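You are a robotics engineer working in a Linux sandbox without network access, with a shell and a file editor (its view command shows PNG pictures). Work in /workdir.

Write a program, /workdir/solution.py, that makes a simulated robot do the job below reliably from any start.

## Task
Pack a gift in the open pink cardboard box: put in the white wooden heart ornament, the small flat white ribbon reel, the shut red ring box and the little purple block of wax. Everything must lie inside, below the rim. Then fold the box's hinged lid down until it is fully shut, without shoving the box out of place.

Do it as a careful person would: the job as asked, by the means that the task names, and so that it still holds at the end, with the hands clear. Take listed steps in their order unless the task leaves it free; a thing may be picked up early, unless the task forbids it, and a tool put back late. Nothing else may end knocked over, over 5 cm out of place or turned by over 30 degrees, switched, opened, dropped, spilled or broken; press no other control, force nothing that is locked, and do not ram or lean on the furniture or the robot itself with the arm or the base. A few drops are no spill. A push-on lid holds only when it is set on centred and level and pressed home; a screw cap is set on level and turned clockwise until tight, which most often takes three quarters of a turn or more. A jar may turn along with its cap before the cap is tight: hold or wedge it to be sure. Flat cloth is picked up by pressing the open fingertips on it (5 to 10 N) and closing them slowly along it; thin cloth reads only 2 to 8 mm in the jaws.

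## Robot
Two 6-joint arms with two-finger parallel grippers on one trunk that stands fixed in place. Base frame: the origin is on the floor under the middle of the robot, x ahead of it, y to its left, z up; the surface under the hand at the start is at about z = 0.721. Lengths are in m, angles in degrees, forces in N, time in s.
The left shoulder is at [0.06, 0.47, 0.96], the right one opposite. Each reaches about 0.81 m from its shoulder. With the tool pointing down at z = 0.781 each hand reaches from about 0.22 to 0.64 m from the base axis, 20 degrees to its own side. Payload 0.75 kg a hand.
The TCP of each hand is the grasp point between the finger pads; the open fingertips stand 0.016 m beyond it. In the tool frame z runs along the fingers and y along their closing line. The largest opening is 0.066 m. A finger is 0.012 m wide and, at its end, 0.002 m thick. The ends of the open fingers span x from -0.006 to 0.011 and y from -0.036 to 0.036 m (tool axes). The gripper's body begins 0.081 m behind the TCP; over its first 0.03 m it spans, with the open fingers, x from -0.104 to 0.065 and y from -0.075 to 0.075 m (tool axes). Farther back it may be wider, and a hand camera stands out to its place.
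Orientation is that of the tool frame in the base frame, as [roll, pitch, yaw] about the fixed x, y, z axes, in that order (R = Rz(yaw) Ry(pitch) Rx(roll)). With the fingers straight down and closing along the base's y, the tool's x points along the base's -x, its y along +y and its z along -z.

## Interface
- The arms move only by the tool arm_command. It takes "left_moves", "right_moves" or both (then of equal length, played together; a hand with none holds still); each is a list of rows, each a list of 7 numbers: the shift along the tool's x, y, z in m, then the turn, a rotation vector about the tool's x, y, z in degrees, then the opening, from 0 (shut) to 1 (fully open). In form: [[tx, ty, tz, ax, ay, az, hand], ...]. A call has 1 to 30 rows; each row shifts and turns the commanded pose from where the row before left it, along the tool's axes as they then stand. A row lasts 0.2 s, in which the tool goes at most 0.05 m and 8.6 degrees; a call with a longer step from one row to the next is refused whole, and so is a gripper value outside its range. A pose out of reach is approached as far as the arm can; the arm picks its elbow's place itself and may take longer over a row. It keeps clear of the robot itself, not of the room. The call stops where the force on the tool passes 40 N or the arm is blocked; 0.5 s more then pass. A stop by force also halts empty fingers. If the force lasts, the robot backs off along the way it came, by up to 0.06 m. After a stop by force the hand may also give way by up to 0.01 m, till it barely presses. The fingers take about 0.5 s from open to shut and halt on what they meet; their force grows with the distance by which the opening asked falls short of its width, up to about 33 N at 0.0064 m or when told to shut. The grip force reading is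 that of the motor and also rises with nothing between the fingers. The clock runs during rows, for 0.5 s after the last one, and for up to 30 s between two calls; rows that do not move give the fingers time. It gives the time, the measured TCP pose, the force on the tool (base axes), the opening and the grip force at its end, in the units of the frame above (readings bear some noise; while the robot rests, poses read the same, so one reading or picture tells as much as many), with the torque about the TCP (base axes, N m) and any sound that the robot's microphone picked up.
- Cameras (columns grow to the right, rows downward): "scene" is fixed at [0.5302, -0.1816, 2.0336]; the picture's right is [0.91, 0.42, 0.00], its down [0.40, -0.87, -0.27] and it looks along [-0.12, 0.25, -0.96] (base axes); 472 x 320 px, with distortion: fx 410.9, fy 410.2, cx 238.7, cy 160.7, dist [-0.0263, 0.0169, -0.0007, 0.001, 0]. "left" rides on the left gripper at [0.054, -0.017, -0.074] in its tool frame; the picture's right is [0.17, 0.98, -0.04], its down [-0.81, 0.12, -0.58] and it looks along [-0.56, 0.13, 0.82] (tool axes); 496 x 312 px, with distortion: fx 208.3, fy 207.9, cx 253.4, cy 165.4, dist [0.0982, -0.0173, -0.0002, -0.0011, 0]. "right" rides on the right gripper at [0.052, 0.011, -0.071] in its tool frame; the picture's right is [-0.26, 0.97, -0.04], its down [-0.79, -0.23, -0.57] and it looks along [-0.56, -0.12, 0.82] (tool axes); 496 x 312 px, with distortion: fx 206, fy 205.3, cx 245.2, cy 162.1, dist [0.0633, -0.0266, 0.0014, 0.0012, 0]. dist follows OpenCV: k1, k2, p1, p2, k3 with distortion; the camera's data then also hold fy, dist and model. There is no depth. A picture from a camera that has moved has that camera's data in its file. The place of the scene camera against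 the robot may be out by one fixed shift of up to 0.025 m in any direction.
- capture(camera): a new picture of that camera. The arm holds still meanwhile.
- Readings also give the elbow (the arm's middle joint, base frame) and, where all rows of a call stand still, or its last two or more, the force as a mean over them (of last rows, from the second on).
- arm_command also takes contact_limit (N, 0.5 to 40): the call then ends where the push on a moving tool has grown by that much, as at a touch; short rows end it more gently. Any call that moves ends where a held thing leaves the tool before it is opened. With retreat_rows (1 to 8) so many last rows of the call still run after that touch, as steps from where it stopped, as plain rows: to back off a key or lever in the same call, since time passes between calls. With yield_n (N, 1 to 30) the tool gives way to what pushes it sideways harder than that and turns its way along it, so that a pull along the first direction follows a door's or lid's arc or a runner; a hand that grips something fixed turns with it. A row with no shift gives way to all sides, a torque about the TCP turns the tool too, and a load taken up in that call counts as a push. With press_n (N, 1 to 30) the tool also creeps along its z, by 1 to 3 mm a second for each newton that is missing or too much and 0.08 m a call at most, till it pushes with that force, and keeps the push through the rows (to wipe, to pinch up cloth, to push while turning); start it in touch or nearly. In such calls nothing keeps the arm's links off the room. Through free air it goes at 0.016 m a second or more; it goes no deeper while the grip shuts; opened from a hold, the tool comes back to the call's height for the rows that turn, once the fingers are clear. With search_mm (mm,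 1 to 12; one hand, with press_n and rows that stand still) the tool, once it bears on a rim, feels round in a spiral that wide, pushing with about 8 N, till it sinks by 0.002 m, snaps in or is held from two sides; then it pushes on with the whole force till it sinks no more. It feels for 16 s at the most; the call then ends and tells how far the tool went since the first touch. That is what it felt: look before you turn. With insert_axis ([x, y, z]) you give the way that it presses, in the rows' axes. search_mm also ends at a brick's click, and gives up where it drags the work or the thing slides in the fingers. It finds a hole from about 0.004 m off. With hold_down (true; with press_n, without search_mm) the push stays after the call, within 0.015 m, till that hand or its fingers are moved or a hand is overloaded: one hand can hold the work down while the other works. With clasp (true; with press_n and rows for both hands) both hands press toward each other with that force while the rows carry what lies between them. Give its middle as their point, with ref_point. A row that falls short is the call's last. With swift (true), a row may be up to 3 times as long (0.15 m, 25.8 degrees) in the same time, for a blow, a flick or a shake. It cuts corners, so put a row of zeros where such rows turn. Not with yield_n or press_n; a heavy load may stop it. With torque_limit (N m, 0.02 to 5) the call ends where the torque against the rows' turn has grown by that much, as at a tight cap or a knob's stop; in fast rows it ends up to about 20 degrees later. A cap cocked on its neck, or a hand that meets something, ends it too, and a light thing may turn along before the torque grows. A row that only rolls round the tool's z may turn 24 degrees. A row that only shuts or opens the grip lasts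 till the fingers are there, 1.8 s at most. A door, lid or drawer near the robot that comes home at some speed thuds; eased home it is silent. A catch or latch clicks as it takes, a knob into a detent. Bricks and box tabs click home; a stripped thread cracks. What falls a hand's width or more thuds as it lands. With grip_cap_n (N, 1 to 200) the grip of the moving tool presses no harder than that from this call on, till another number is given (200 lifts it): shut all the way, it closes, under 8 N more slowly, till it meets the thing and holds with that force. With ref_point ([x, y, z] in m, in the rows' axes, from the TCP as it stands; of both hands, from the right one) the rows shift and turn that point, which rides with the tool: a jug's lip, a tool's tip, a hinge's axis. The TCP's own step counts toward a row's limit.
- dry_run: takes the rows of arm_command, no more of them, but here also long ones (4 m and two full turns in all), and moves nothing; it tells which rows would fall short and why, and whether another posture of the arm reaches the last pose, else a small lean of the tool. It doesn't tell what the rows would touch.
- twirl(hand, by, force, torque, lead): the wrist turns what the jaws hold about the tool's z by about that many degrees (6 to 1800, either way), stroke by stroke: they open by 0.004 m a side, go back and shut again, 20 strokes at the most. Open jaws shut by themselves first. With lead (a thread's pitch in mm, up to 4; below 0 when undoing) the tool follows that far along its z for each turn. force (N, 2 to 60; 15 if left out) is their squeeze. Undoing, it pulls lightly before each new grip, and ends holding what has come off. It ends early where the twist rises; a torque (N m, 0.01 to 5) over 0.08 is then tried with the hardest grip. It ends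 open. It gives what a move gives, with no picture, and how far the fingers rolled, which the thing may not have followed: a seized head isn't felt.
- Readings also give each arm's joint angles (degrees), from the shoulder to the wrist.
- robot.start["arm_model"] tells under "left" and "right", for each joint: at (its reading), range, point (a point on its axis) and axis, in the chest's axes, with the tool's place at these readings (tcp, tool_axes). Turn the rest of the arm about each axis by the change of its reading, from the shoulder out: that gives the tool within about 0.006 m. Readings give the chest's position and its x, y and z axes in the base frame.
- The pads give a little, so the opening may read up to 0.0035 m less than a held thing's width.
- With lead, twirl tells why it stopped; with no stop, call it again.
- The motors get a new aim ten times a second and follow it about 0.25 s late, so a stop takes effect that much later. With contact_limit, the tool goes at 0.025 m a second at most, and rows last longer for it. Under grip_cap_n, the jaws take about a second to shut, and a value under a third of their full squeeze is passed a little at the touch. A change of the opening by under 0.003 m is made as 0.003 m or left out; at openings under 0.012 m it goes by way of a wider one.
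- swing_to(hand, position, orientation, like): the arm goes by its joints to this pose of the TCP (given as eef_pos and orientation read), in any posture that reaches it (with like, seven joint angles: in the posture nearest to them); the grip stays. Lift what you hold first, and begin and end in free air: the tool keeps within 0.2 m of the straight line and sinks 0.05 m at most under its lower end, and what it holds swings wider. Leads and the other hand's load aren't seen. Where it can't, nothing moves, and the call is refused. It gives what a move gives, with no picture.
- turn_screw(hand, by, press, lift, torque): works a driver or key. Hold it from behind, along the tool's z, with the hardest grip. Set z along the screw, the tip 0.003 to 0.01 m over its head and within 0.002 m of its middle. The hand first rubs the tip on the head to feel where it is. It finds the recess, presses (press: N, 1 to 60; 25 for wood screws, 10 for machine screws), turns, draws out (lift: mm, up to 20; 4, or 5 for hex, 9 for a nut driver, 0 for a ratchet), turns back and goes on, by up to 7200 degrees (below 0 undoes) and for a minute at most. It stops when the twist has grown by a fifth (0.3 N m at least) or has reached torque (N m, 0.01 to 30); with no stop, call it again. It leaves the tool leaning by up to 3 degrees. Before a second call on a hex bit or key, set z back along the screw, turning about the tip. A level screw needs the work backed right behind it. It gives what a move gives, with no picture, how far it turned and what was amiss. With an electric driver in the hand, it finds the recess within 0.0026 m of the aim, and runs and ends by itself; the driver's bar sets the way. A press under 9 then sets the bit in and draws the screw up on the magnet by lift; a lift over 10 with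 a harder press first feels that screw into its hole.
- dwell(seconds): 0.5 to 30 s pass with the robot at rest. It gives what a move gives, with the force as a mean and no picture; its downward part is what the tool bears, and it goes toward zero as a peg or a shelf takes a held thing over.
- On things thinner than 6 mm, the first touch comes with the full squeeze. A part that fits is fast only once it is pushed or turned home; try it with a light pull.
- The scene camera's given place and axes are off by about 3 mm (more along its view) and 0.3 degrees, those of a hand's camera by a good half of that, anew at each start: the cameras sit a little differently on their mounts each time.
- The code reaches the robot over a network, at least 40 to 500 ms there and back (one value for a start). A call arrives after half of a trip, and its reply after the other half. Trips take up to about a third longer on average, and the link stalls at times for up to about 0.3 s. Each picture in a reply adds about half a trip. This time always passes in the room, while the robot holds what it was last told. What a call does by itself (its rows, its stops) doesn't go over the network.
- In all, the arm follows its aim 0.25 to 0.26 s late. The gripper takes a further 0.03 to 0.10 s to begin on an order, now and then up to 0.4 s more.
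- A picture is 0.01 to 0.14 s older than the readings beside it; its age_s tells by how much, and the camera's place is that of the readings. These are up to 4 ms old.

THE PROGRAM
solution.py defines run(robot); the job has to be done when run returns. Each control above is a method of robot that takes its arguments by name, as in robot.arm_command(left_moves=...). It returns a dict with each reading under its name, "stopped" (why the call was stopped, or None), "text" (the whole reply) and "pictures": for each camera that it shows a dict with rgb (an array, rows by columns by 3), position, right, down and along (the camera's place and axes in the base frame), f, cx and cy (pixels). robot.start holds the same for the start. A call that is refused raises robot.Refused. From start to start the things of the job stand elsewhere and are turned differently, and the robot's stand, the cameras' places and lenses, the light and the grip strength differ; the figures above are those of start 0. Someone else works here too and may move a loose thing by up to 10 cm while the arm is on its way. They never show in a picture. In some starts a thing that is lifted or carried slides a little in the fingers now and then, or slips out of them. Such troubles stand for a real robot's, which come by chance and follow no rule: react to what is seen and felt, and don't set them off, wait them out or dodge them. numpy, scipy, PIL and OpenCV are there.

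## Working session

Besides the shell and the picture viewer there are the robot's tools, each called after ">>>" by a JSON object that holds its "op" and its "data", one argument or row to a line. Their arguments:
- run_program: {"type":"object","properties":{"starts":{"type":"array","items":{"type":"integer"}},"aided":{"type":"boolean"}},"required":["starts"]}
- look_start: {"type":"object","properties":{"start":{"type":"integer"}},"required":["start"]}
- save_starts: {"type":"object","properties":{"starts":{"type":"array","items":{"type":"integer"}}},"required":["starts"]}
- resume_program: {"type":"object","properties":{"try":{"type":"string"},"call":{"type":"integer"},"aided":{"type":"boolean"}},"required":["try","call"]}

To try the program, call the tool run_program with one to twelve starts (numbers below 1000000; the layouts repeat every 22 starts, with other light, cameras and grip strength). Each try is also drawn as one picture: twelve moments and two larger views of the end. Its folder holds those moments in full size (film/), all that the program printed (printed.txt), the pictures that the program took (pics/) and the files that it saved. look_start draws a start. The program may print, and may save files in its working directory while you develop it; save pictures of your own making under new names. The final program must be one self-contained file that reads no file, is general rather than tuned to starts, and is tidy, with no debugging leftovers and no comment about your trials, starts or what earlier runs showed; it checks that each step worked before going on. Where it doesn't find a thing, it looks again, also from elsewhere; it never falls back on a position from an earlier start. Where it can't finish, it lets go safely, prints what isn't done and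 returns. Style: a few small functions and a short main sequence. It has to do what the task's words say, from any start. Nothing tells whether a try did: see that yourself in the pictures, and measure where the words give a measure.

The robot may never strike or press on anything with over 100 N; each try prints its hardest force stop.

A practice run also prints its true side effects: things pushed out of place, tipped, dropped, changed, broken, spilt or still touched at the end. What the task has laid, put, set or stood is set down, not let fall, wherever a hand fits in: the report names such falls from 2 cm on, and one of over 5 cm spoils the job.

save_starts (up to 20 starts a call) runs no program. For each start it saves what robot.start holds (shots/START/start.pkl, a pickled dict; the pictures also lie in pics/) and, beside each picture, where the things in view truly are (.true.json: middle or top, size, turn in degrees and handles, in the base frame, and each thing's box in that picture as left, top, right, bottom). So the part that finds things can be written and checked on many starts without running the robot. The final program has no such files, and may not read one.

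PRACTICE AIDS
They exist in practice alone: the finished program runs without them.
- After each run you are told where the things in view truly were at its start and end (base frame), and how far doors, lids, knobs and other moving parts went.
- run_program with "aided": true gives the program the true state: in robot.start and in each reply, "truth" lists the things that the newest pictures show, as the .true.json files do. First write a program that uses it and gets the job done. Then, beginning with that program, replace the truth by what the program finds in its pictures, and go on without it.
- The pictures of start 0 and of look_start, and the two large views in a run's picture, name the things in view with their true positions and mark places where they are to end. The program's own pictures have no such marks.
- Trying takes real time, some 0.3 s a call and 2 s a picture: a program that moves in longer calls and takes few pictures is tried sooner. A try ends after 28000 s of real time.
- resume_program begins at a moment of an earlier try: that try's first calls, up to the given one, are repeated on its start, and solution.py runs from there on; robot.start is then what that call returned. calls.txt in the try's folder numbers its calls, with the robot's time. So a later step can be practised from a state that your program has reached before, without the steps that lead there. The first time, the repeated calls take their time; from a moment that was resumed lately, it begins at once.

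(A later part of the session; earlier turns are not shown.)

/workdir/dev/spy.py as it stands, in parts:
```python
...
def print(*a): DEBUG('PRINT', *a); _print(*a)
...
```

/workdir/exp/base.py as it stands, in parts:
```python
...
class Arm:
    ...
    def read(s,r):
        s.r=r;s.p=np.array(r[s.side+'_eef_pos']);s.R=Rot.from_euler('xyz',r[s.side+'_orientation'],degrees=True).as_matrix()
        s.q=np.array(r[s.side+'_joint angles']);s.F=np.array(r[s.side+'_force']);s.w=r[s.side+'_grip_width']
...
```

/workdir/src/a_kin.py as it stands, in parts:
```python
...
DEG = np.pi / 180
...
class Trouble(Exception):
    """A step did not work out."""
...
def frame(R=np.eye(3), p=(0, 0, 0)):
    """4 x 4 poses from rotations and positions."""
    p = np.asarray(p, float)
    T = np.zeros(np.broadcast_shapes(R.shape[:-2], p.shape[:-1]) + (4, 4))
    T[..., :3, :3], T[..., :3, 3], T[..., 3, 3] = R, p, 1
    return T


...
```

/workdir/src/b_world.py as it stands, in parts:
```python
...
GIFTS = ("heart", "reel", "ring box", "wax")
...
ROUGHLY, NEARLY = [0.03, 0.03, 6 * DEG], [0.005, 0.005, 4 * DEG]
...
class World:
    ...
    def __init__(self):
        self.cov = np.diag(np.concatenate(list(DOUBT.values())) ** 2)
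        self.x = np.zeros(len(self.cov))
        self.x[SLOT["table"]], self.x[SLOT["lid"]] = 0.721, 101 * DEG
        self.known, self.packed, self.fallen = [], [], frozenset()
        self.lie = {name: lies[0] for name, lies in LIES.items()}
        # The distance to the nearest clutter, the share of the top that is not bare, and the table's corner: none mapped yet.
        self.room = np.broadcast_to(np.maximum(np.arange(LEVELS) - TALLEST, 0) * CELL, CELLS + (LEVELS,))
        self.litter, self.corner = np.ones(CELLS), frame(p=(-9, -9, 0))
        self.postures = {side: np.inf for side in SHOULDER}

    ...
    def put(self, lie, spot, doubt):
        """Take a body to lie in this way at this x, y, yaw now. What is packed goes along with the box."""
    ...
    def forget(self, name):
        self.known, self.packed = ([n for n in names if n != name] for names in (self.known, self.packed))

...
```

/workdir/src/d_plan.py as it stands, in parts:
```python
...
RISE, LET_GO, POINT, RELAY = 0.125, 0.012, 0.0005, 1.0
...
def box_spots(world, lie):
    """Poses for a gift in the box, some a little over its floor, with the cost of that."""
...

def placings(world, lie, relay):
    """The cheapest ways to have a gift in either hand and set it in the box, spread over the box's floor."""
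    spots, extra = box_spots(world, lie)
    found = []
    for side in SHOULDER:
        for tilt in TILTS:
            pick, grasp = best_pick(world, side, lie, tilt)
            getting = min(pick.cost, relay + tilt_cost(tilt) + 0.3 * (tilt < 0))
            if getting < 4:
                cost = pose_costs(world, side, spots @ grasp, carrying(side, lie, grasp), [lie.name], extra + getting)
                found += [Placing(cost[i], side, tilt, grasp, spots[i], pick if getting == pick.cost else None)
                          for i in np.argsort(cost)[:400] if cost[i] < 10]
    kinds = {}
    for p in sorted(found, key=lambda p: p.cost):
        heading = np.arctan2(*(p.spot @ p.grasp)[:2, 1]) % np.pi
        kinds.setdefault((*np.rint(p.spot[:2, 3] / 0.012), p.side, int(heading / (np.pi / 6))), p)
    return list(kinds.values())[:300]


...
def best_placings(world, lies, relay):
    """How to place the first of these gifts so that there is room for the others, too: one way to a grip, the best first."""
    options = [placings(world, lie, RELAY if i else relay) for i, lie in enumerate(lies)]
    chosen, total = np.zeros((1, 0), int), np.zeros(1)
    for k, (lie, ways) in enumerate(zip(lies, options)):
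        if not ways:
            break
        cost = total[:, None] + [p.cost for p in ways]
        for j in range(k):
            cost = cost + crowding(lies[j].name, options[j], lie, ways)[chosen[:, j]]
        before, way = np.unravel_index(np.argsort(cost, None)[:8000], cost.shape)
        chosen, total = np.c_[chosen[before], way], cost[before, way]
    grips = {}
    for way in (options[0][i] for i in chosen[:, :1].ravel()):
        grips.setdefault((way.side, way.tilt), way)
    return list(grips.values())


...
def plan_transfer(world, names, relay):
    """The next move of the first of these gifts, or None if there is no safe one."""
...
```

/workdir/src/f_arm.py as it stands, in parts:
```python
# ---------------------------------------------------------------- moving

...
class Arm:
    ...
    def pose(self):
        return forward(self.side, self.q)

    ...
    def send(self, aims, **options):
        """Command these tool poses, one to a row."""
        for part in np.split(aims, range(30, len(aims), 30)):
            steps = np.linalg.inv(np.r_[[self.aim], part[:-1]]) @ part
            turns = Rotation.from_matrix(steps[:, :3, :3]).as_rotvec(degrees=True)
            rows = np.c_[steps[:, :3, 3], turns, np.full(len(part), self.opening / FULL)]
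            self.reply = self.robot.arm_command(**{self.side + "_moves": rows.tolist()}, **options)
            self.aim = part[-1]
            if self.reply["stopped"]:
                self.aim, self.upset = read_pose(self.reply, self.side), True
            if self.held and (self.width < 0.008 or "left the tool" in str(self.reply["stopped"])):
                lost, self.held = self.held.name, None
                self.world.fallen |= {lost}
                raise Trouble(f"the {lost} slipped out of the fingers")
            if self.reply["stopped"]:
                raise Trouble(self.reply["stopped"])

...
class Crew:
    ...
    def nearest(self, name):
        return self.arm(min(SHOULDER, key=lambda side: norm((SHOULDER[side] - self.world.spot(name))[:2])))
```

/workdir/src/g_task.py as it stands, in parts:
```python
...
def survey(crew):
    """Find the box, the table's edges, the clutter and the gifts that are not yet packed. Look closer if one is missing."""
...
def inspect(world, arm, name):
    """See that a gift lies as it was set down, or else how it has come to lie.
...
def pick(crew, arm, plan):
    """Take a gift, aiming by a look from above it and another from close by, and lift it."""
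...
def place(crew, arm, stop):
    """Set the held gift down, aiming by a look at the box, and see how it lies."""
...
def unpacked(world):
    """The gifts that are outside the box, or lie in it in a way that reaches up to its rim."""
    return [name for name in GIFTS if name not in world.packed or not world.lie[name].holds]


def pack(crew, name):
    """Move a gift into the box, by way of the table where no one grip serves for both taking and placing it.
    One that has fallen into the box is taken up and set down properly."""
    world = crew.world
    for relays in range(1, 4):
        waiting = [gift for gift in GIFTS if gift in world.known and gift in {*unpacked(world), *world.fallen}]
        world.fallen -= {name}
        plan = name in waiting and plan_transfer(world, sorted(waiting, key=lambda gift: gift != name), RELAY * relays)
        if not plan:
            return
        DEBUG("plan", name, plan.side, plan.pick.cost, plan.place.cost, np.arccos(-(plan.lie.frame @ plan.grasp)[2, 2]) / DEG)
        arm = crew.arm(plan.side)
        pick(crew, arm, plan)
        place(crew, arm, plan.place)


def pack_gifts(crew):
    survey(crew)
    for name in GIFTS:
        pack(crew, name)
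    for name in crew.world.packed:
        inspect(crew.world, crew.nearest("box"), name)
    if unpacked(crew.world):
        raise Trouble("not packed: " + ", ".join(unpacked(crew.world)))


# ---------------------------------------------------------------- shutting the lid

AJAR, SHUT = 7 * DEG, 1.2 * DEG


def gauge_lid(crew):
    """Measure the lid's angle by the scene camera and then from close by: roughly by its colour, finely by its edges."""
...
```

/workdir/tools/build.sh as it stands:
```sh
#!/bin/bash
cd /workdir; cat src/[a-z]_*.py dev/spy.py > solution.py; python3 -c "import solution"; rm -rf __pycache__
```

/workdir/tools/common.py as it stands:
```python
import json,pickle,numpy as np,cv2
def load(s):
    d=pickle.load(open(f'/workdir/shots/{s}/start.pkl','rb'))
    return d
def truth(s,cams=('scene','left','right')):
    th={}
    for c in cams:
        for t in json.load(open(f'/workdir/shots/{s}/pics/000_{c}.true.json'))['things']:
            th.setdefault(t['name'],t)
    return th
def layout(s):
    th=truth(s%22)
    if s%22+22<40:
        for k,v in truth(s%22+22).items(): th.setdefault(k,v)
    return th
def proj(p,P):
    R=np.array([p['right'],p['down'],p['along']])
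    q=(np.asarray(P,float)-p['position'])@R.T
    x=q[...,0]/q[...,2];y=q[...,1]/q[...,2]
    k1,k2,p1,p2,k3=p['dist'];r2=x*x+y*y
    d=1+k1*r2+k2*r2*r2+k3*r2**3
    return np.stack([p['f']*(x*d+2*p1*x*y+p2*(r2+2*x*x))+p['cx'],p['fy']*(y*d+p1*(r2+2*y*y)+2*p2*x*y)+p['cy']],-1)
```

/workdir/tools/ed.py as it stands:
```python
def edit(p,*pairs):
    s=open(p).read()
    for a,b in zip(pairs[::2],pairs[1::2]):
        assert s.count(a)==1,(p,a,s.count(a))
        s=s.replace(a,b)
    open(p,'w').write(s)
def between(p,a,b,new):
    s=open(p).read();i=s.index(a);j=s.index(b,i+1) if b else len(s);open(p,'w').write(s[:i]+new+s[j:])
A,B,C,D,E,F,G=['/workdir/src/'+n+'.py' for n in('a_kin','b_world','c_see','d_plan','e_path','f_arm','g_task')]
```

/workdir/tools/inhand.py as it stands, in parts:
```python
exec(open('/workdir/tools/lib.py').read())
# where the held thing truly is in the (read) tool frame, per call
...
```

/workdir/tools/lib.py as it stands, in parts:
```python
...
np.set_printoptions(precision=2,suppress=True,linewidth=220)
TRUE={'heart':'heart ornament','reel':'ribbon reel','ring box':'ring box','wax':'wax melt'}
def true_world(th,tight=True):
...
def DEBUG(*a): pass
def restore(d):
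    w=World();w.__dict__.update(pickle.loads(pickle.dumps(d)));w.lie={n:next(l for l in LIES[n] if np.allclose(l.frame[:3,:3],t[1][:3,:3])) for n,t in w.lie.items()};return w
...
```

View /workdir/view/a.png

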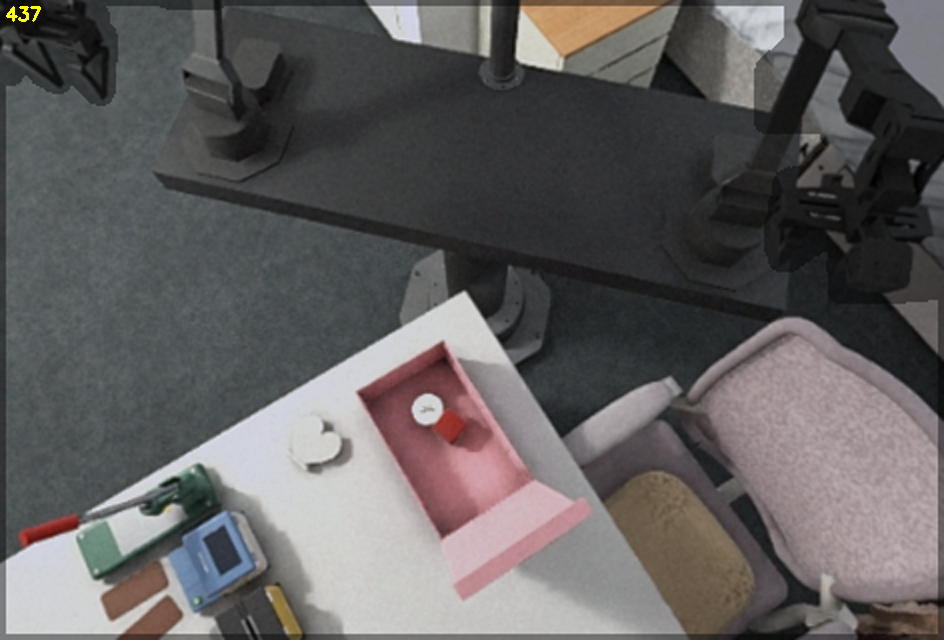

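```bash
cd /workdir && export OMP_NUM_THREADS=1 && python3 - <<'E'
exec(open('tools/ed.py').read())
edit(D,'''def placings(world, lie, relay):
    """The cheapest ways to have a gift in either hand and set it in the box, spread over the box's floor."""
    spots, extra = box_spots(world, lie)
''','''def placings(world, lie, relay):
    """The cheapest ways to have a gift in either hand and set it in the box, spread over the box's floor."""
    spots, extra = box_spots(world, lie)
''','''    options = [placings(world, lie, RELAY if i else relay) for i, lie in enumerate(lies)]
    chosen, total = np.zeros((1, 0), int), np.zeros(1)
    for k, (lie, ways) in enumerate(zip(lies, options)):
        if not ways:
            break
        cost = total[:, None] + [p.cost for p in ways]
''','''    world, options, chosen, total = copy(world), [], np.zeros((1, 0), int), np.zeros(1)
    for k, lie in enumerate(lies):
        ways = placings(world, lie, 3 * RELAY if lie.name in world.stuck else RELAY if k else relay)
        if not ways:
            break
        options.append(ways)
        world.forget(lie.name)
        cost = total[:, None] + [p.cost for p in ways]
''')
edit(B,'''        self.known, self.packed, self.fallen = [], [], frozenset()
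''','''        # Packed gifts that are misplaced are to be set down anew. For those that are stuck no way into the box was found.
        self.known, self.packed, self.misplaced, self.stuck = [], [], frozenset(), frozenset()
''')
edit(F,'self.world.fallen |=','self.world.misplaced |=')
between(G,"def pack(crew, name):","# ------------",'''def pack(crew, name):
    """Move a gift to its place in the box, by way of the table where no one grip serves for both taking and placing it."""
    world = crew.world
    for relays in range(1, 4):
        waiting = [gift for gift in GIFTS if gift in world.known and gift in {*unpacked(world), *world.misplaced}]
        waiting.sort(key=lambda gift: (gift != name, gift not in world.packed))
        world.misplaced -= {name}
        plan = name in waiting and plan_transfer(world, waiting, RELAY * relays)
        if not plan:
            return
        DEBUG("plan", name, plan.side, plan.pick.cost, plan.place.cost, np.arccos(-(plan.lie.frame @ plan.grasp)[2, 2]) / DEG)
        arm = crew.arm(plan.side)
        pick(crew, arm, plan)
        place(crew, arm, plan.place)


def pack_gifts(crew):
    """Pack what can be packed, and see that it lies in the box. Room is to be made for a gift that stays stuck."""
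    world = crew.world
    survey(crew)
    for name in sorted(GIFTS, key=lambda name: name not in world.packed):
        pack(crew, name)
    for name in world.packed:
        inspect(world, crew.nearest("box"), name)
    stuck, world.stuck = world.stuck, frozenset(unpacked(world)) & set(world.known)
    if stuck & world.stuck:
        world.misplaced = frozenset(world.packed)
    if unpacked(world):
        raise Trouble("not packed: " + ", ".join(unpacked(world)))


''')
exec(open('/workdir/tools/lib.py').read())
w=restore(pickle.load(open('/tmp/w82.pkl','rb'))[1]);w.stuck=frozenset(['heart','reel']);names=['ring box','wax','heart','reel']
while names:
    p=plan_transfer(w,names,1);print(names[0],p and (p.side,round(p.pick.cost,2),round(p.place.cost,2),p.place.pose[:3,3]))
    if p:
        T=p.place.pose@np.linalg.inv(p.lie.frame@p.grasp);w.put(p.lie,np.r_[T[:2,3],np.arctan2(T[1,0],T[0,0])],NEARLY)
    if not p or names[0] in w.packed: names.pop(0)
E
```

```text
ring box ('left', np.float64(0.56), np.float64(0.3), array([0.54, 0.13, 0.74]))
wax ('left', np.float64(0.92), np.float64(0.35), array([0.62, 0.33, 0.73]))
wax ('left', np.float64(0.22), np.float64(0.12), array([0.58, 0.05, 0.74]))
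heart ('right', np.float64(0.31), np.float64(0.2), array([0.52, 0.04, 0.75]))
reel ('right', np.float64(0.15), np.float64(0.49), array([0.32, 0.06, 0.73]))
reel ('left', np.float64(0.26), np.float64(0.21), array([0.62, 0.1 , 0.74]))
```

```bash
cd /workdir && export OMP_NUM_THREADS=1 && (python3 tools/fake.py 16 x lie=heart:1 2>&1 | tail -5 | cut -c1-250 & python3 tools/fake.py 8 x slip=heart:1:30 2>&1 | tail -5| cut -c1-250; wait); bash tools/build.sh; sed -n '44,46p;131,133p' runs/023_start82/calls.txt | cut -c1-100
```

```text
['16', 'x', 'lie=heart:1'] in ['heart:0.0', 'reel:1.0', 'ring box:1.0', 'wax:1.0'] lid -0 t 517 cpu 106 plans []
Trouble: the heart slipped out of the fingers
['8', 'x', 'slip=heart:1:30'] in ['heart:0.0', 'reel:1.0', 'ring box:1.0', 'wax:1.0'] lid -0 t 511 cpu 178 plans []
44 132.8 s arm_command
45 134.9 s arm_command
46 139.7 s arm_command
131 444.3 s arm_command
132 449.1 s arm_command
133 449.4 s capture
```

>>> {"op": "resume_program", "data": {
  "try": "023_start82",
  "call": 47,
  "aided": true
}}

```text
start 82: the program ran to its end; ended at 1210 s after 368 calls; force stops 0; side effects: none; picture: runs/025_start82/film.png
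truly, at the start (base frame, m): heart ornament middle [0.639, -0.25, 0.758], turned -106.0 degrees; shoe box middle [0.531, 0.068, 0.765], turned -44.0 degrees; ribbon reel middle [0.617, -0.102, 0.724], turned -141.0 degrees; ring box middle [0.441, -0.133, 0.727], turned -73.0 degrees; wax melt middle [0.372, -0.044, 0.724], turned -70.0 degrees; shoe box lid middle [0.66, 0.201, 0.959], turned to 105.0 degrees (shut 0.0, open 105.0)
truly, at the end (base frame, m): shoe box middle [0.531, 0.068, 0.765], turned -44.0 degrees; ribbon reel middle [0.562, -0.125, 0.724], turned -154.0 degrees; shoe box lid middle [0.526, 0.063, 0.814], turned to -0.0 degrees (shut 0.0, open 105.0)
truly, parts that move: shoe box lid turns from 0 (shut) to 105 (open) degrees: 105 at the start, -0 to 105 on the way, -0 at the end; ring box lid turns from 0 (shut) to 105 (open) degrees: -0 at the start, -0 to 0.1 on the way, -0 at the end; punch lever turns from 0 (shut) to 35 (open) degrees: -0 at the start, -0 to -0 on the way, -0 at the end; punch ram slides from 0 (shut) to 16 (open) mm: -0 at the start, -0 to -0 on the way, -0 at the end; label printer lid turns from 0 (shut) to 105 (open) degrees: -0 at the start, -0 to -0 on the way, -0 at the end; counting money box lid turns from 0 (shut) to 105 (open) degrees: -0 at the start, -0 to -0 on the way, -0 at the end; left armrest turns from 0 (shut) to 90 (open) degrees: -0 at the start, -0 to -0 on the way, -0 at the end; bobble remover power slides from 0 (shut) to 14 (open) mm: -0 at the start, -0 to -0 on the way, -0 at the end
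Trouble: the fingers missed the heart
Trouble: the fingers missed the heart
Trouble: the fingers do not get down to the heart
Trouble: the fingers missed the heart
```

```bash
cd /workdir && export OMP_NUM_THREADS=1; python3 tools/brief.py 025 | cut -c1-200; grep -v -E "route|strayed|locate (ring|wax)|guess|lid is|lid [0-9.]+ \[|press|gauge" runs/025_start82/notes.txt | grep -v -E "see [lrs] " | grep -v -E "TRUE.* 8[0-9][0-9] |TRUE (ring|wax|lid)" | cut -c1-110; grep -E "see .*reel" runs/025_start82/notes.txt | tail -22 | sed -E 's/(box|lid|fing):[0-9.]+ //g' | cut -c1-60 | paste - -
```

```text
025_start82 hear/r40(0.2,0.3) 
    [63] !!Trouble: the fingers missed the heart hear/r40(0.2,0.3) 
    [113] !!Trouble: the fingers missed the heart hear/r30(0.1,0.7) 
    [146] !!Trouble: the fingers do not get down to the heart hear/r30(0.1,0.6) 
    [181] !!Trouble: the fingers missed the heart hear/r40(0.3,0.5) ring/r20(0.4,0.5) wax/r20(0.2,0.4) wax/l30(0.2,0.1) g105 >105.2 g105 >102.0 Sl[113.03__7._] T86 T60 T3 g1.5 >3.7 g1.5 >4.5 Sr[15.46_
[1] TRUE hear 625 -139 738 97 94; box 531 68 765 -44 0; ribb 617 -102 724 -141 0; ring 441 -133 727 -73 0; wax
[32] locate reel [ 0.61 -0.09 -0.2 ] [3.9, 2.3]
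[32] locate heart [ 0.62 -0.13  0.12] [0.5, 4.8, 0.7, 0.4]
[50] locate reel [ 0.43 -0.08 -0.22] [3.5, 0.9]
[50] locate reel [0.68 0.11 1.2 ] [-4.2, -0.3]
[50] locate heart [ 0.62 -0.13  0.18] [-0.1, 8.8, -0.1, -0.2]
[50] plan heart right 0.193 0.317 40
[57] TRUE hear 627 -139 742 99 107
[58] TRUE hear 630 -139 746 99 114
[59] TRUE hear 630 -134 753 96 137; ribb 607 -103 724 -144 0
[61] at grip [1.33 3.22 5.01]
[62] TRUE hear 623 -135 754 96 138; ribb 589 -112 724 -153 0
[62] grip heart 0.0394 23.1
[63] TRUE hear 616 -135 750 96 129
[63] PRINT Trouble: the fingers missed the heart
[64] TRUE hear 608 -144 738 98 98; ribb 584 -118 724 -152 0
[83] locate reel [ 0.44 -0.08 -0.23] [1.8, 1.6]
[83] locate heart [ 0.61 -0.14  0.25] [0.2, 4.4, 0.2, 0.0]
[101] locate reel [ 0.44 -0.04  2.45] [-0.2, 1.8]
[101] locate reel [ 0.44 -0.04  2.5 ] [-4.9, 1.7]
[101] locate heart [ 0.61 -0.13  0.11] [-0.1, 5.6, 0.2, 0.2]
[101] plan heart right 0.177 0.304 40
[108] TRUE hear 610 -143 741 100 109
[109] TRUE hear 609 -144 740 99 105
[110] TRUE hear 603 -148 741 105 110; ribb 575 -120 724 -152 0
[111] TRUE hear 602 -147 744 103 116; ribb 573 -121 724 -153 0
[111] at grip [ 0.15 -0.47 -1.52]
[112] TRUE hear 620 -181 727 143 91; ribb 562 -125 724 -154 0
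[112] grip heart 0 18.4
[113] PRINT Trouble: the fingers missed the heart
[134] locate heart [ 0.62 -0.17  0.94] [1.3, 12.9, 1.4, 1.5]
[134] plan heart right 0.107 0.664 30
[144] TRUE hear 623 -178 737 144 105
[145] TRUE hear 623 -178 738 143 107
[146] TRUE hear 619 -183 730 143 95
[146] PRINT Trouble: the fingers do not get down to the heart
[147] TRUE hear 617 -188 727 143 91
[167] locate heart [ 0.61 -0.18  0.93] [0.0, 15.6, 0.1, 0.2]
[167] plan heart right 0.106 0.595 30
[177] TRUE hear 619 -185 736 142 104
[178] TRUE hear 620 -185 738 142 107
[179] TRUE hear 609 -196 727 146 91
[179] at grip [ 0.07  1.86 -4.41]
[180] TRUE hear 577 -204 727 164 91
[180] grip heart 0 12.8
[181] PRINT Trouble: the fingers missed the heart
[202] locate heart [ 0.57 -0.19  1.3 ] [0.0, 11.2, 0.0, 0.2]
[202] plan heart right 0.332 0.454 40
[214] at grip [1.62 1.61 2.29]
[215] grip heart 0.0491 23.3
[224] TRUE hear 525 91 738 148 98
[225] TRUE hear 527 96 736 148 97
[225] lower 8.62 [ 1.06  1.64 10.59] [-5.7, -5.8, 5.0]
[226] TRUE hear 526 96 732 148 92
[226] lower 0 [0.08 0.95 3.07] [-8.7, -10.5, 7.4]
[226] at place [0.08 0.95 3.07] 0.0491
[230] plan ring box right 0.375 0.47 20
[240] at grip [ 0.42 -0.78  0.76]
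[241] grip ring box 0.0472 23.1
[251] lower 19.3 [ 0.31 -0.2  19.35] [-17.4, -20.9, 4.2]
[252] lower 9.65 [0.22 0.39 9.8 ] [0.9, 0.8, 4.3]
[253] lower 0 [ 0.7  -0.68 -0.01] [-15.4, -20.1, 7.0]
[253] at place [ 0.7  -0.68 -0.01] 0.0472
[257] plan wax right 0.199 0.38 20
[268] at grip [ 0.49  0.36 -0.23]
[269] grip wax 0.0234 13.1
[277] lower 6.63 [0.8  1.78 8.81] [0.1, 4.7, 3.9]
[278] lower 0 [ 0.67 -0.09 -0.15] [-4.7, -11.6, 5.0]
[278] at place [ 0.67 -0.09 -0.15] 0.023
[282] plan wax left 0.232 0.106 30
[294] at grip [ 0.87 -0.96  0.43]
[295] grip wax 0.0234 12.9
[304] lower 6.63 [ 2.61 -1.41 11.42] [-2.2, 1.1, 4.7]
[305] lower 0 [ 1.79 -0.15  3.79] [-24.7, 18.2, 11.2]
[306] at place [ 2.19 -0.47  3.54] 0.023
[318] locate reel [ 0.36 -0.04 -0.05] [0.0, 0.0]
[336] stroke cost 1.03
[336] stroke left [ 0.27  0.22 -0.06 -1.92  0.87 -1.43  0.2  -0.01] [113.03   7.  ]
[349] stroke cost 0.111
[349] stroke right [ 0.28  0.16  0.    0.04  0.32  3.1   0.   -0.03] [15.46  0.  ]
[357] ROBOT None ['heard: click']
[365] cpu 386
[197] see r reel:0.58 wax:0.30 ring:0.71 lid 105.5	[200] see r reel:0.44 ring:0.83 lid 105.5
[205] see r reel:0.59 hear:0.77 lid 107.3	[233] see r reel:0.56 ring:0.89 hear:0.66 lid 106.5
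[236] see r reel:0.47 ring:0.86 lid 106.4	[257] see r reel:0.21 wax:0.78 hear:0.84 ring:0.68 lid 106.4
[260] see r reel:0.50 wax:0.82 hear:0.66 ring:0.56 lid 106.3	[263] see r reel:0.38 wax:0.74 lid 106.3
[274] see r reel:0.53 hear:0.89 lid 106.3	[282] see r reel:0.55 hear:0.66 ring:0.59 wax:0.79 lid 106.3
[286] see l reel:0.50 hear:0.60 lid 106.3	[310] see l reel:0.05 hear:0.85 ring:0.60 wax:0.67 lid 106.2
[312] see l reel:0.10 hear:0.78 ring:0.65 wax:0.69 lid 106.2	[314] see l reel:0.25 hear:0.67 ring:0.59 lid 105.9
[316] see l reel:0.16 hear:0.76 ring:0.60 lid 105.9	[318] see l reel:0.20 hear:0.45 ring:0.51 lid 105.8
[322] see l reel:0.13 hear:0.80 ring:0.60 wax:0.67 lid 105.7	[324] see l reel:0.30 hear:0.73 ring:0.60 lid 105.7
[326] see l reel:0.27 hear:0.79 ring:0.60 lid 105.6	[334] see s reel:0.34 hear:0.81 ring:0.72 wax:0.63 lid 105.2
[336] see l reel:0.12 hear:0.78 ring:0.60 wax:0.66 lid 105.2	[336] see l reel:0.11 hear:0.77 ring:0.60 wax:0.66 lid 102.0
```

```bash
cd /workdir && wc -l src/*.py && cat src/g_task.py
```

```text
  116 src/a_kin.py
  216 src/b_world.py
  436 src/c_see.py
  245 src/d_plan.py
  103 src/e_path.py
  206 src/f_arm.py
  306 src/g_task.py
 1628 total
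# ---------------------------------------------------------------- finding the things

ENOUGH = {"box": 1, "heart": 3.5, "reel": 4, "ring box": 5, "wax": 1.5}
SWING = np.arange(0, 110, 1.5) * DEG


def glances(crew):
    """Views of the table from the hands, which stay higher than the open lid."""
    for side in SHOULDER:
        arm = crew.arm(side)
        for waist in (30, 60):
            arm.follow(np.linspace(arm.q, np.r_[-np.sign(SHOULDER[side][1]) * waist * DEG, HOME[side][1:4], 80 * DEG, 0], 40))
            yield arm.camera.view()
        arm.follow(np.linspace(arm.q, HOME[side], 40))


def guess_box(world, views):
    """Enter the box as the first view that shows it has it. The pink in all views tells which end has the lid."""
    for view in views:
        guesses = []
        for lid, yaw in grid((94, 98, 102, 105), range(0, 360, 90)) * DEG:
            guess = world.with_lid(lid)
            find = search(guess, [view], LIES["box"][0], near(np.r_[0, 0, yaw], np.inf, 50 * DEG))
            if find.score > ENOUGH["box"]:
                guess.put(find.lie, find.spot, ROUGHLY)
                guesses.append((find.score + 2 * sum(lid_evidence(guess, other, [lid])[0] for other in views), lid, find))
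                DEBUG("guess", lid / DEG, find.spot, find.score, guesses[-1][0])
        if guesses:
            _, lid, find = max(guesses, key=lambda guess: guess[0])
            world.reset("lid", lid, DOUBT["lid"])
            world.put(find.lie, find.spot, ROUGHLY)
            return view
    raise Trouble("the box is not to be seen")


def find_box(crew):
    """Find the box, and in the same view the brightly coloured gifts, which help to tell where the cameras are."""
    world, view = crew.world, crew.overview()
    if "box" in world.known:
        box_moved(world, view)
        for part in ("box", "scene camera"):
            world.loosen(part, np.array(DOUBT[part]) / 2)
    else:
        view = guess_box(world, [view, *glances(crew)])
    for name in {"ring box", "wax"} - set(world.known):
        locate(world, [view], name, 0.5)
    observe(world, view)
    world.loosen("lid", DOUBT["lid"])
    return view


def survey(crew):
    """Find the box, the table's edges, the clutter and the gifts that are not yet packed. Look closer if one is missing."""
    world = crew.world
    for name in set(GIFTS) - set(world.packed):
        world.forget(name)
    views = [find_box(crew)]
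    map_table(world, views)
    top = grid(np.arange(0.22, 0.8, 0.03), np.arange(-0.5, 0.5, 0.03), [world.table + 0.015])
    top = top[world.inland(top) > 0]
    points = np.r_[top, apply(world.pose("box"), SOLIDS["box"][0])]
    worth = np.ones(len(points))
    for reach in (0.45, 0.33):
        for side in SHOULDER:
            for share in (0.1, 0.02, 0.02, 0.02):
                worth[len(top):] = share * worth[:len(top)].sum()
                views.append(crew.arm(side).look_at(points, worth, reach)[0])
        for view in views:
            observe(copy(world), view)
        world.reset("lid", SWING[np.argmax(sum(lid_evidence(world, view, SWING) for view in views))], [2 * DEG])
        DEBUG("lid is at", world.lid / DEG)
        if world.lid < 80 * DEG:
            raise Trouble("the lid does not stand open")
        map_table(world, views)
        for name in [name for name in reversed(GIFTS) if name not in world.packed]:
            world.forget(name)
            if not locate(world, views, name, ENOUGH[name]) and reach < 0.4:
                locate(world, views, name, ENOUGH[name] / 3, world.in_box)
        if set(GIFTS) <= set(world.known):
            break
    map_clutter(world, views)


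def watch_box(crew):
    if box_moved(crew.world, crew.overview()):
        raise Trouble("the box has moved")


def check(crew, arm, name, doubt):
    """Look at a body from where the hand is, and make sure that it and the box are still in their places.
    A place is not doubted twice, for a survey has borne it out in between."""
    watch_box(crew)
    crew.world.loosen(name, doubt)
    spot, (view, matches) = crew.world.spot(name)[:2], arm.look()
    match = matches.get(name, 1) if name in GIFTS and norm(spot - crew.doubted) > 0.008 else 1
    if match < MATCH[name] or match < 0.55 and strayed(crew.world, view, name, 0.05):
        crew.doubted = spot
        raise Trouble(f"the {name} is not where it was")


def inspect(world, arm, name):
    """See that a gift lies as it was set down, or else how it has come to lie.
    In the box a small one may lean on another, or be hidden by it."""
    points, views = apply(world.pose(name), CORE[name]), []
    worth = np.ones(len(points))
    for _ in range(3):
        view, matches = arm.look_at(points, worth, 0.27, [name])
        if matches.get(name, 0) > 0.68:
            return
        views.append(view)
    if locate(world, views, name, 1, near(world.spot(name), 0.08)):
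        return
    hidden = any(distance(points, block).min() < 0.005 for block in world.blocks(["box", "lid", name]))
    missing = not hidden and max(colour_share(world, view, name) for view in views) < 0.25
    if missing or name == "heart" or name not in world.packed:
        world.forget(name)
        raise Trouble(f"the {name} is not where it was set down")


# ---------------------------------------------------------------- packing

def pick(crew, arm, plan):
    """Take a gift, aiming by a look from above it and another from close by, and lift it."""
    world, lie, stop = crew.world, plan.lie, plan.pick
    hold, hover = np.linalg.inv(rigid(world.pose(lie.name))) @ stop.pose, shifted(stop.pose, stop.away)
    clear = (world.table + world.lie[lie.name].height + 0.035 - stop.pose[2, 3]) / RISE
    arm.travel(inverse(arm.side, hover))
    check(crew, arm, lie.name, [0.004, 0.004, 3 * DEG])
    arm.exit, arm.opening = hover, opening_for(lie)
    arm.line(shifted(rigid(world.pose(lie.name)) @ hold, clear * stop.away))
    check(crew, arm, lie.name, [0.001, 0.001, DEG])
    goal, within = rigid(world.pose(lie.name)) @ hold, 0.001 + lie.holds[0][2, 3] / 15
    arm.settle(shifted(goal, (clear - 0.1) * stop.away), 0.7 * within)
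    if arm.settle(goal, within) > within + 0.005:
        arm.upset = True
        raise Trouble(f"the fingers do not get down to the {lie.name}")
    DEBUG("at grip", (arm.pose - goal)[:3, 3] * 1e3)
    arm.fingers(0, SQUEEZE[lie.name])
    DEBUG("grip", lie.name, arm.width, arm.reply[arm.side + "_grasp_force"])
    if abs(arm.width - lie.grip) > 0.007:
        arm.fingers(opening_for(lie))
        raise Trouble(f"the fingers missed the {lie.name}")
    arm.held, arm.grasp = lie, plan.grasp
    world.forget(lie.name)
    arm.back_out()


def place(crew, arm, stop):
    """Set the held gift down, aiming by a look at the box, and see how it lies."""
    world, lie = crew.world, arm.held
    relative, lift = np.linalg.inv(rigid(world.pose("box"))) @ stop.pose, sag(lie) * UP
    watch_box(crew)
    arm.travel(inverse(arm.side, shifted(stop.pose, lift + stop.away)))
    check(crew, arm, "box", [0.001, 0.001, 0.3 * DEG])
    goal = rigid(world.pose("box")) @ relative
    arm.exit = shifted(goal, lift + stop.away)
    arm.settle(shifted(goal, lift + 0.92 * stop.away), 0.002)
    arm.line(shifted(goal, lift + 0.05 * stop.away))
    arm.lower(goal, sag(lie) + 0.05 * RISE)
    DEBUG("at place", (arm.pose - goal)[:3, 3] * 1e3, arm.width)
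    T = arm.pose @ np.linalg.inv(lie.frame @ arm.grasp)
    if T[2, 3] - world.table > sag(lie) + 0.02:
        raise Trouble(f"the {lie.name} does not get down to its place")
    arm.held = None
    arm.fingers(opening_for(lie, LET_GO))
    world.put(lie, np.r_[T[:2, 3], np.arctan2(T[1, 0], T[0, 0])], NEARLY)
    arm.back_out()
    arm.opening = FULL
    world.loosen("box", [0.002, 0.002, 0.7 * DEG])
    inspect(world, arm, lie.name)


def unpacked(world):
    """The gifts that are outside the box, or lie in it in a way that reaches up to its rim."""
    return [name for name in GIFTS if name not in world.packed or not world.lie[name].holds]


def pack(crew, name):
    """Move a gift to its place in the box, by way of the table where no one grip serves for both taking and placing it."""
    world = crew.world
    for relays in range(1, 4):
        waiting = [gift for gift in GIFTS if gift in world.known and gift in {*unpacked(world), *world.misplaced}]
        waiting.sort(key=lambda gift: (gift != name, gift not in world.packed))
        world.misplaced -= {name}
        plan = name in waiting and plan_transfer(world, waiting, RELAY * relays)
        if not plan:
            return
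        DEBUG("plan", name, plan.side, plan.pick.cost, plan.place.cost, np.arccos(-(plan.lie.frame @ plan.grasp)[2, 2]) / DEG)
        arm = crew.arm(plan.side)
        pick(crew, arm, plan)
        place(crew, arm, plan.place)


def pack_gifts(crew):
    """Pack what can be packed, and see that it lies in the box. Room is to be made for a gift that stays stuck."""
    world = crew.world
    survey(crew)
    for name in sorted(GIFTS, key=lambda name: name not in world.packed):
        pack(crew, name)
    for name in world.packed:
        inspect(world, crew.nearest("box"), name)
    stuck, world.stuck = world.stuck, frozenset(unpacked(world)) & set(world.known)
    if stuck & world.stuck:
        world.misplaced = frozenset(world.packed)
    if unpacked(world):
        raise Trouble("not packed: " + ", ".join(unpacked(world)))


# ---------------------------------------------------------------- shutting the lid

AJAR, SHUT = 7 * DEG, 1.2 * DEG


def gauge_lid(crew):
    """Measure the lid's angle by the scene camera and then from close by: roughly by its colour, finely by its edges."""
    world = crew.world
    score = -0.05 * abs(SWING - world.lid) / np.sqrt(world.cov[SLOT["lid"], SLOT["lid"]])
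    for close in (False, True):
        corners = np.vstack([apply(world.pose(name), SOLIDS[name][0]) for name in ("box", "lid")])
        view = crew.nearest("box").look_at(corners, np.ones(len(corners)), 0.35)[0] if close else crew.overview()
        for _ in range(2):
            seen = lid_evidence(world, view, SWING)
            world.reset("lid", SWING[np.argmax(score + seen)], [5 * DEG])
            if close or not box_moved(world, view):
                break
        DEBUG("gauge", world.lid / DEG)
        score += seen
        world.loosen("box", [0.002, 0.002, 0.7 * DEG] * (not close))
        observe(world, view)


def press(arm):
    """Push straight down, a little harder each time, until the catch has clicked. Tells whether it did."""
    for _ in range(20):
        clicked = "click" in arm.reply["text"]
        arm.send(shifted(arm.aim, np.outer((-0.001, -0.002), UP)))
        DEBUG("press", arm.pose[2, 3] * 1e3 - arm.world.table * 1e3, arm.reply[arm.side + "_force"])
        if clicked:
            return True
    return False


def push_lid(crew, end):
    """Push the lid toward this angle with the shut fingertips, and press it home if that is 0. Tells whether it clicked."""
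    side, way, angles = plan_stroke(crew.world, end)
    DEBUG("stroke", side, way, angles[[0, -1]] / DEG)
    world, arm = crew.world.with_lid(crew.world.lid), crew.arm(side)
    arm.fingers(0)
    arm.travel(inverse(side, on_lid(world, angles[0], way)))
    watch_box(crew)
    marks = np.linspace(angles[0], angles[-1], len(angles) // 4 + 2)
    for a, b in zip(marks, marks[1:]):
        arm.exit = on_lid(world, a, way)
        crew.world.reset("lid", b, [60 * DEG])
        arm.follow(np.r_[[arm.q], inverse(side, on_lid(world, np.linspace(a, b, 40), way))], 0.3)
        DEBUG("lid", b / DEG, (arm.pose - on_lid(world, b, way))[:3, 3] * 1e3, arm.reply[side + "_force"])
    clicked = angles[-1] == 0 and press(arm)
    arm.park()
    return clicked


def shut_lid(crew):
    clicked = False
    for _ in range(5):
        gauge_lid(crew)
        if crew.world.lid < (2 if clicked else 1) * SHUT:
            return
        clicked = push_lid(crew, AJAR if crew.world.lid > 3 * AJAR else 0)
    raise Trouble("the lid is not shut")


# ---------------------------------------------------------------- the job

def clear_hands(crew):
    """Set down on free table what a hand still holds, and take both arms out of the way."""
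    for arm in crew.arms:
        arm.back_out()
        if arm.held:
            spots, extra = table_spots(crew.world, arm.held)
            extra += 0.5 * norm(spots[:, :2, 3] - arm.pose[:2, 3])
            spheres = carrying(arm.side, arm.held, arm.grasp)
            place(crew, arm, best_stop(crew.world, arm.side, spots @ arm.grasp, spheres, (), extra, sag(arm.held)))
        arm.park()


def persist(crew, tries, *steps):
    """Take the steps, and start over after a trouble. Tells whether they were got through."""
    for _ in range(tries):
        try:
            for step in steps:
                step(crew)
            return True
        except (Trouble, crew.robot.Refused) as trouble:
            print("Trouble:", trouble)
    return False


def run(robot):
    crew = Crew(robot)
    for arm in crew.arms:
        arm.follow(np.linspace(arm.q, HOME[arm.side], 40))
    if not persist(crew, 14, clear_hands, pack_gifts):
        print("Not done: the lid is open, and these are not known to be packed:", ", ".join(unpacked(crew.world)) or "none")
    elif not persist(crew, 3, clear_hands, shut_lid):
        print("Not done: the gifts are packed, but the lid is not fully shut")
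    persist(crew, 3, clear_hands)
```

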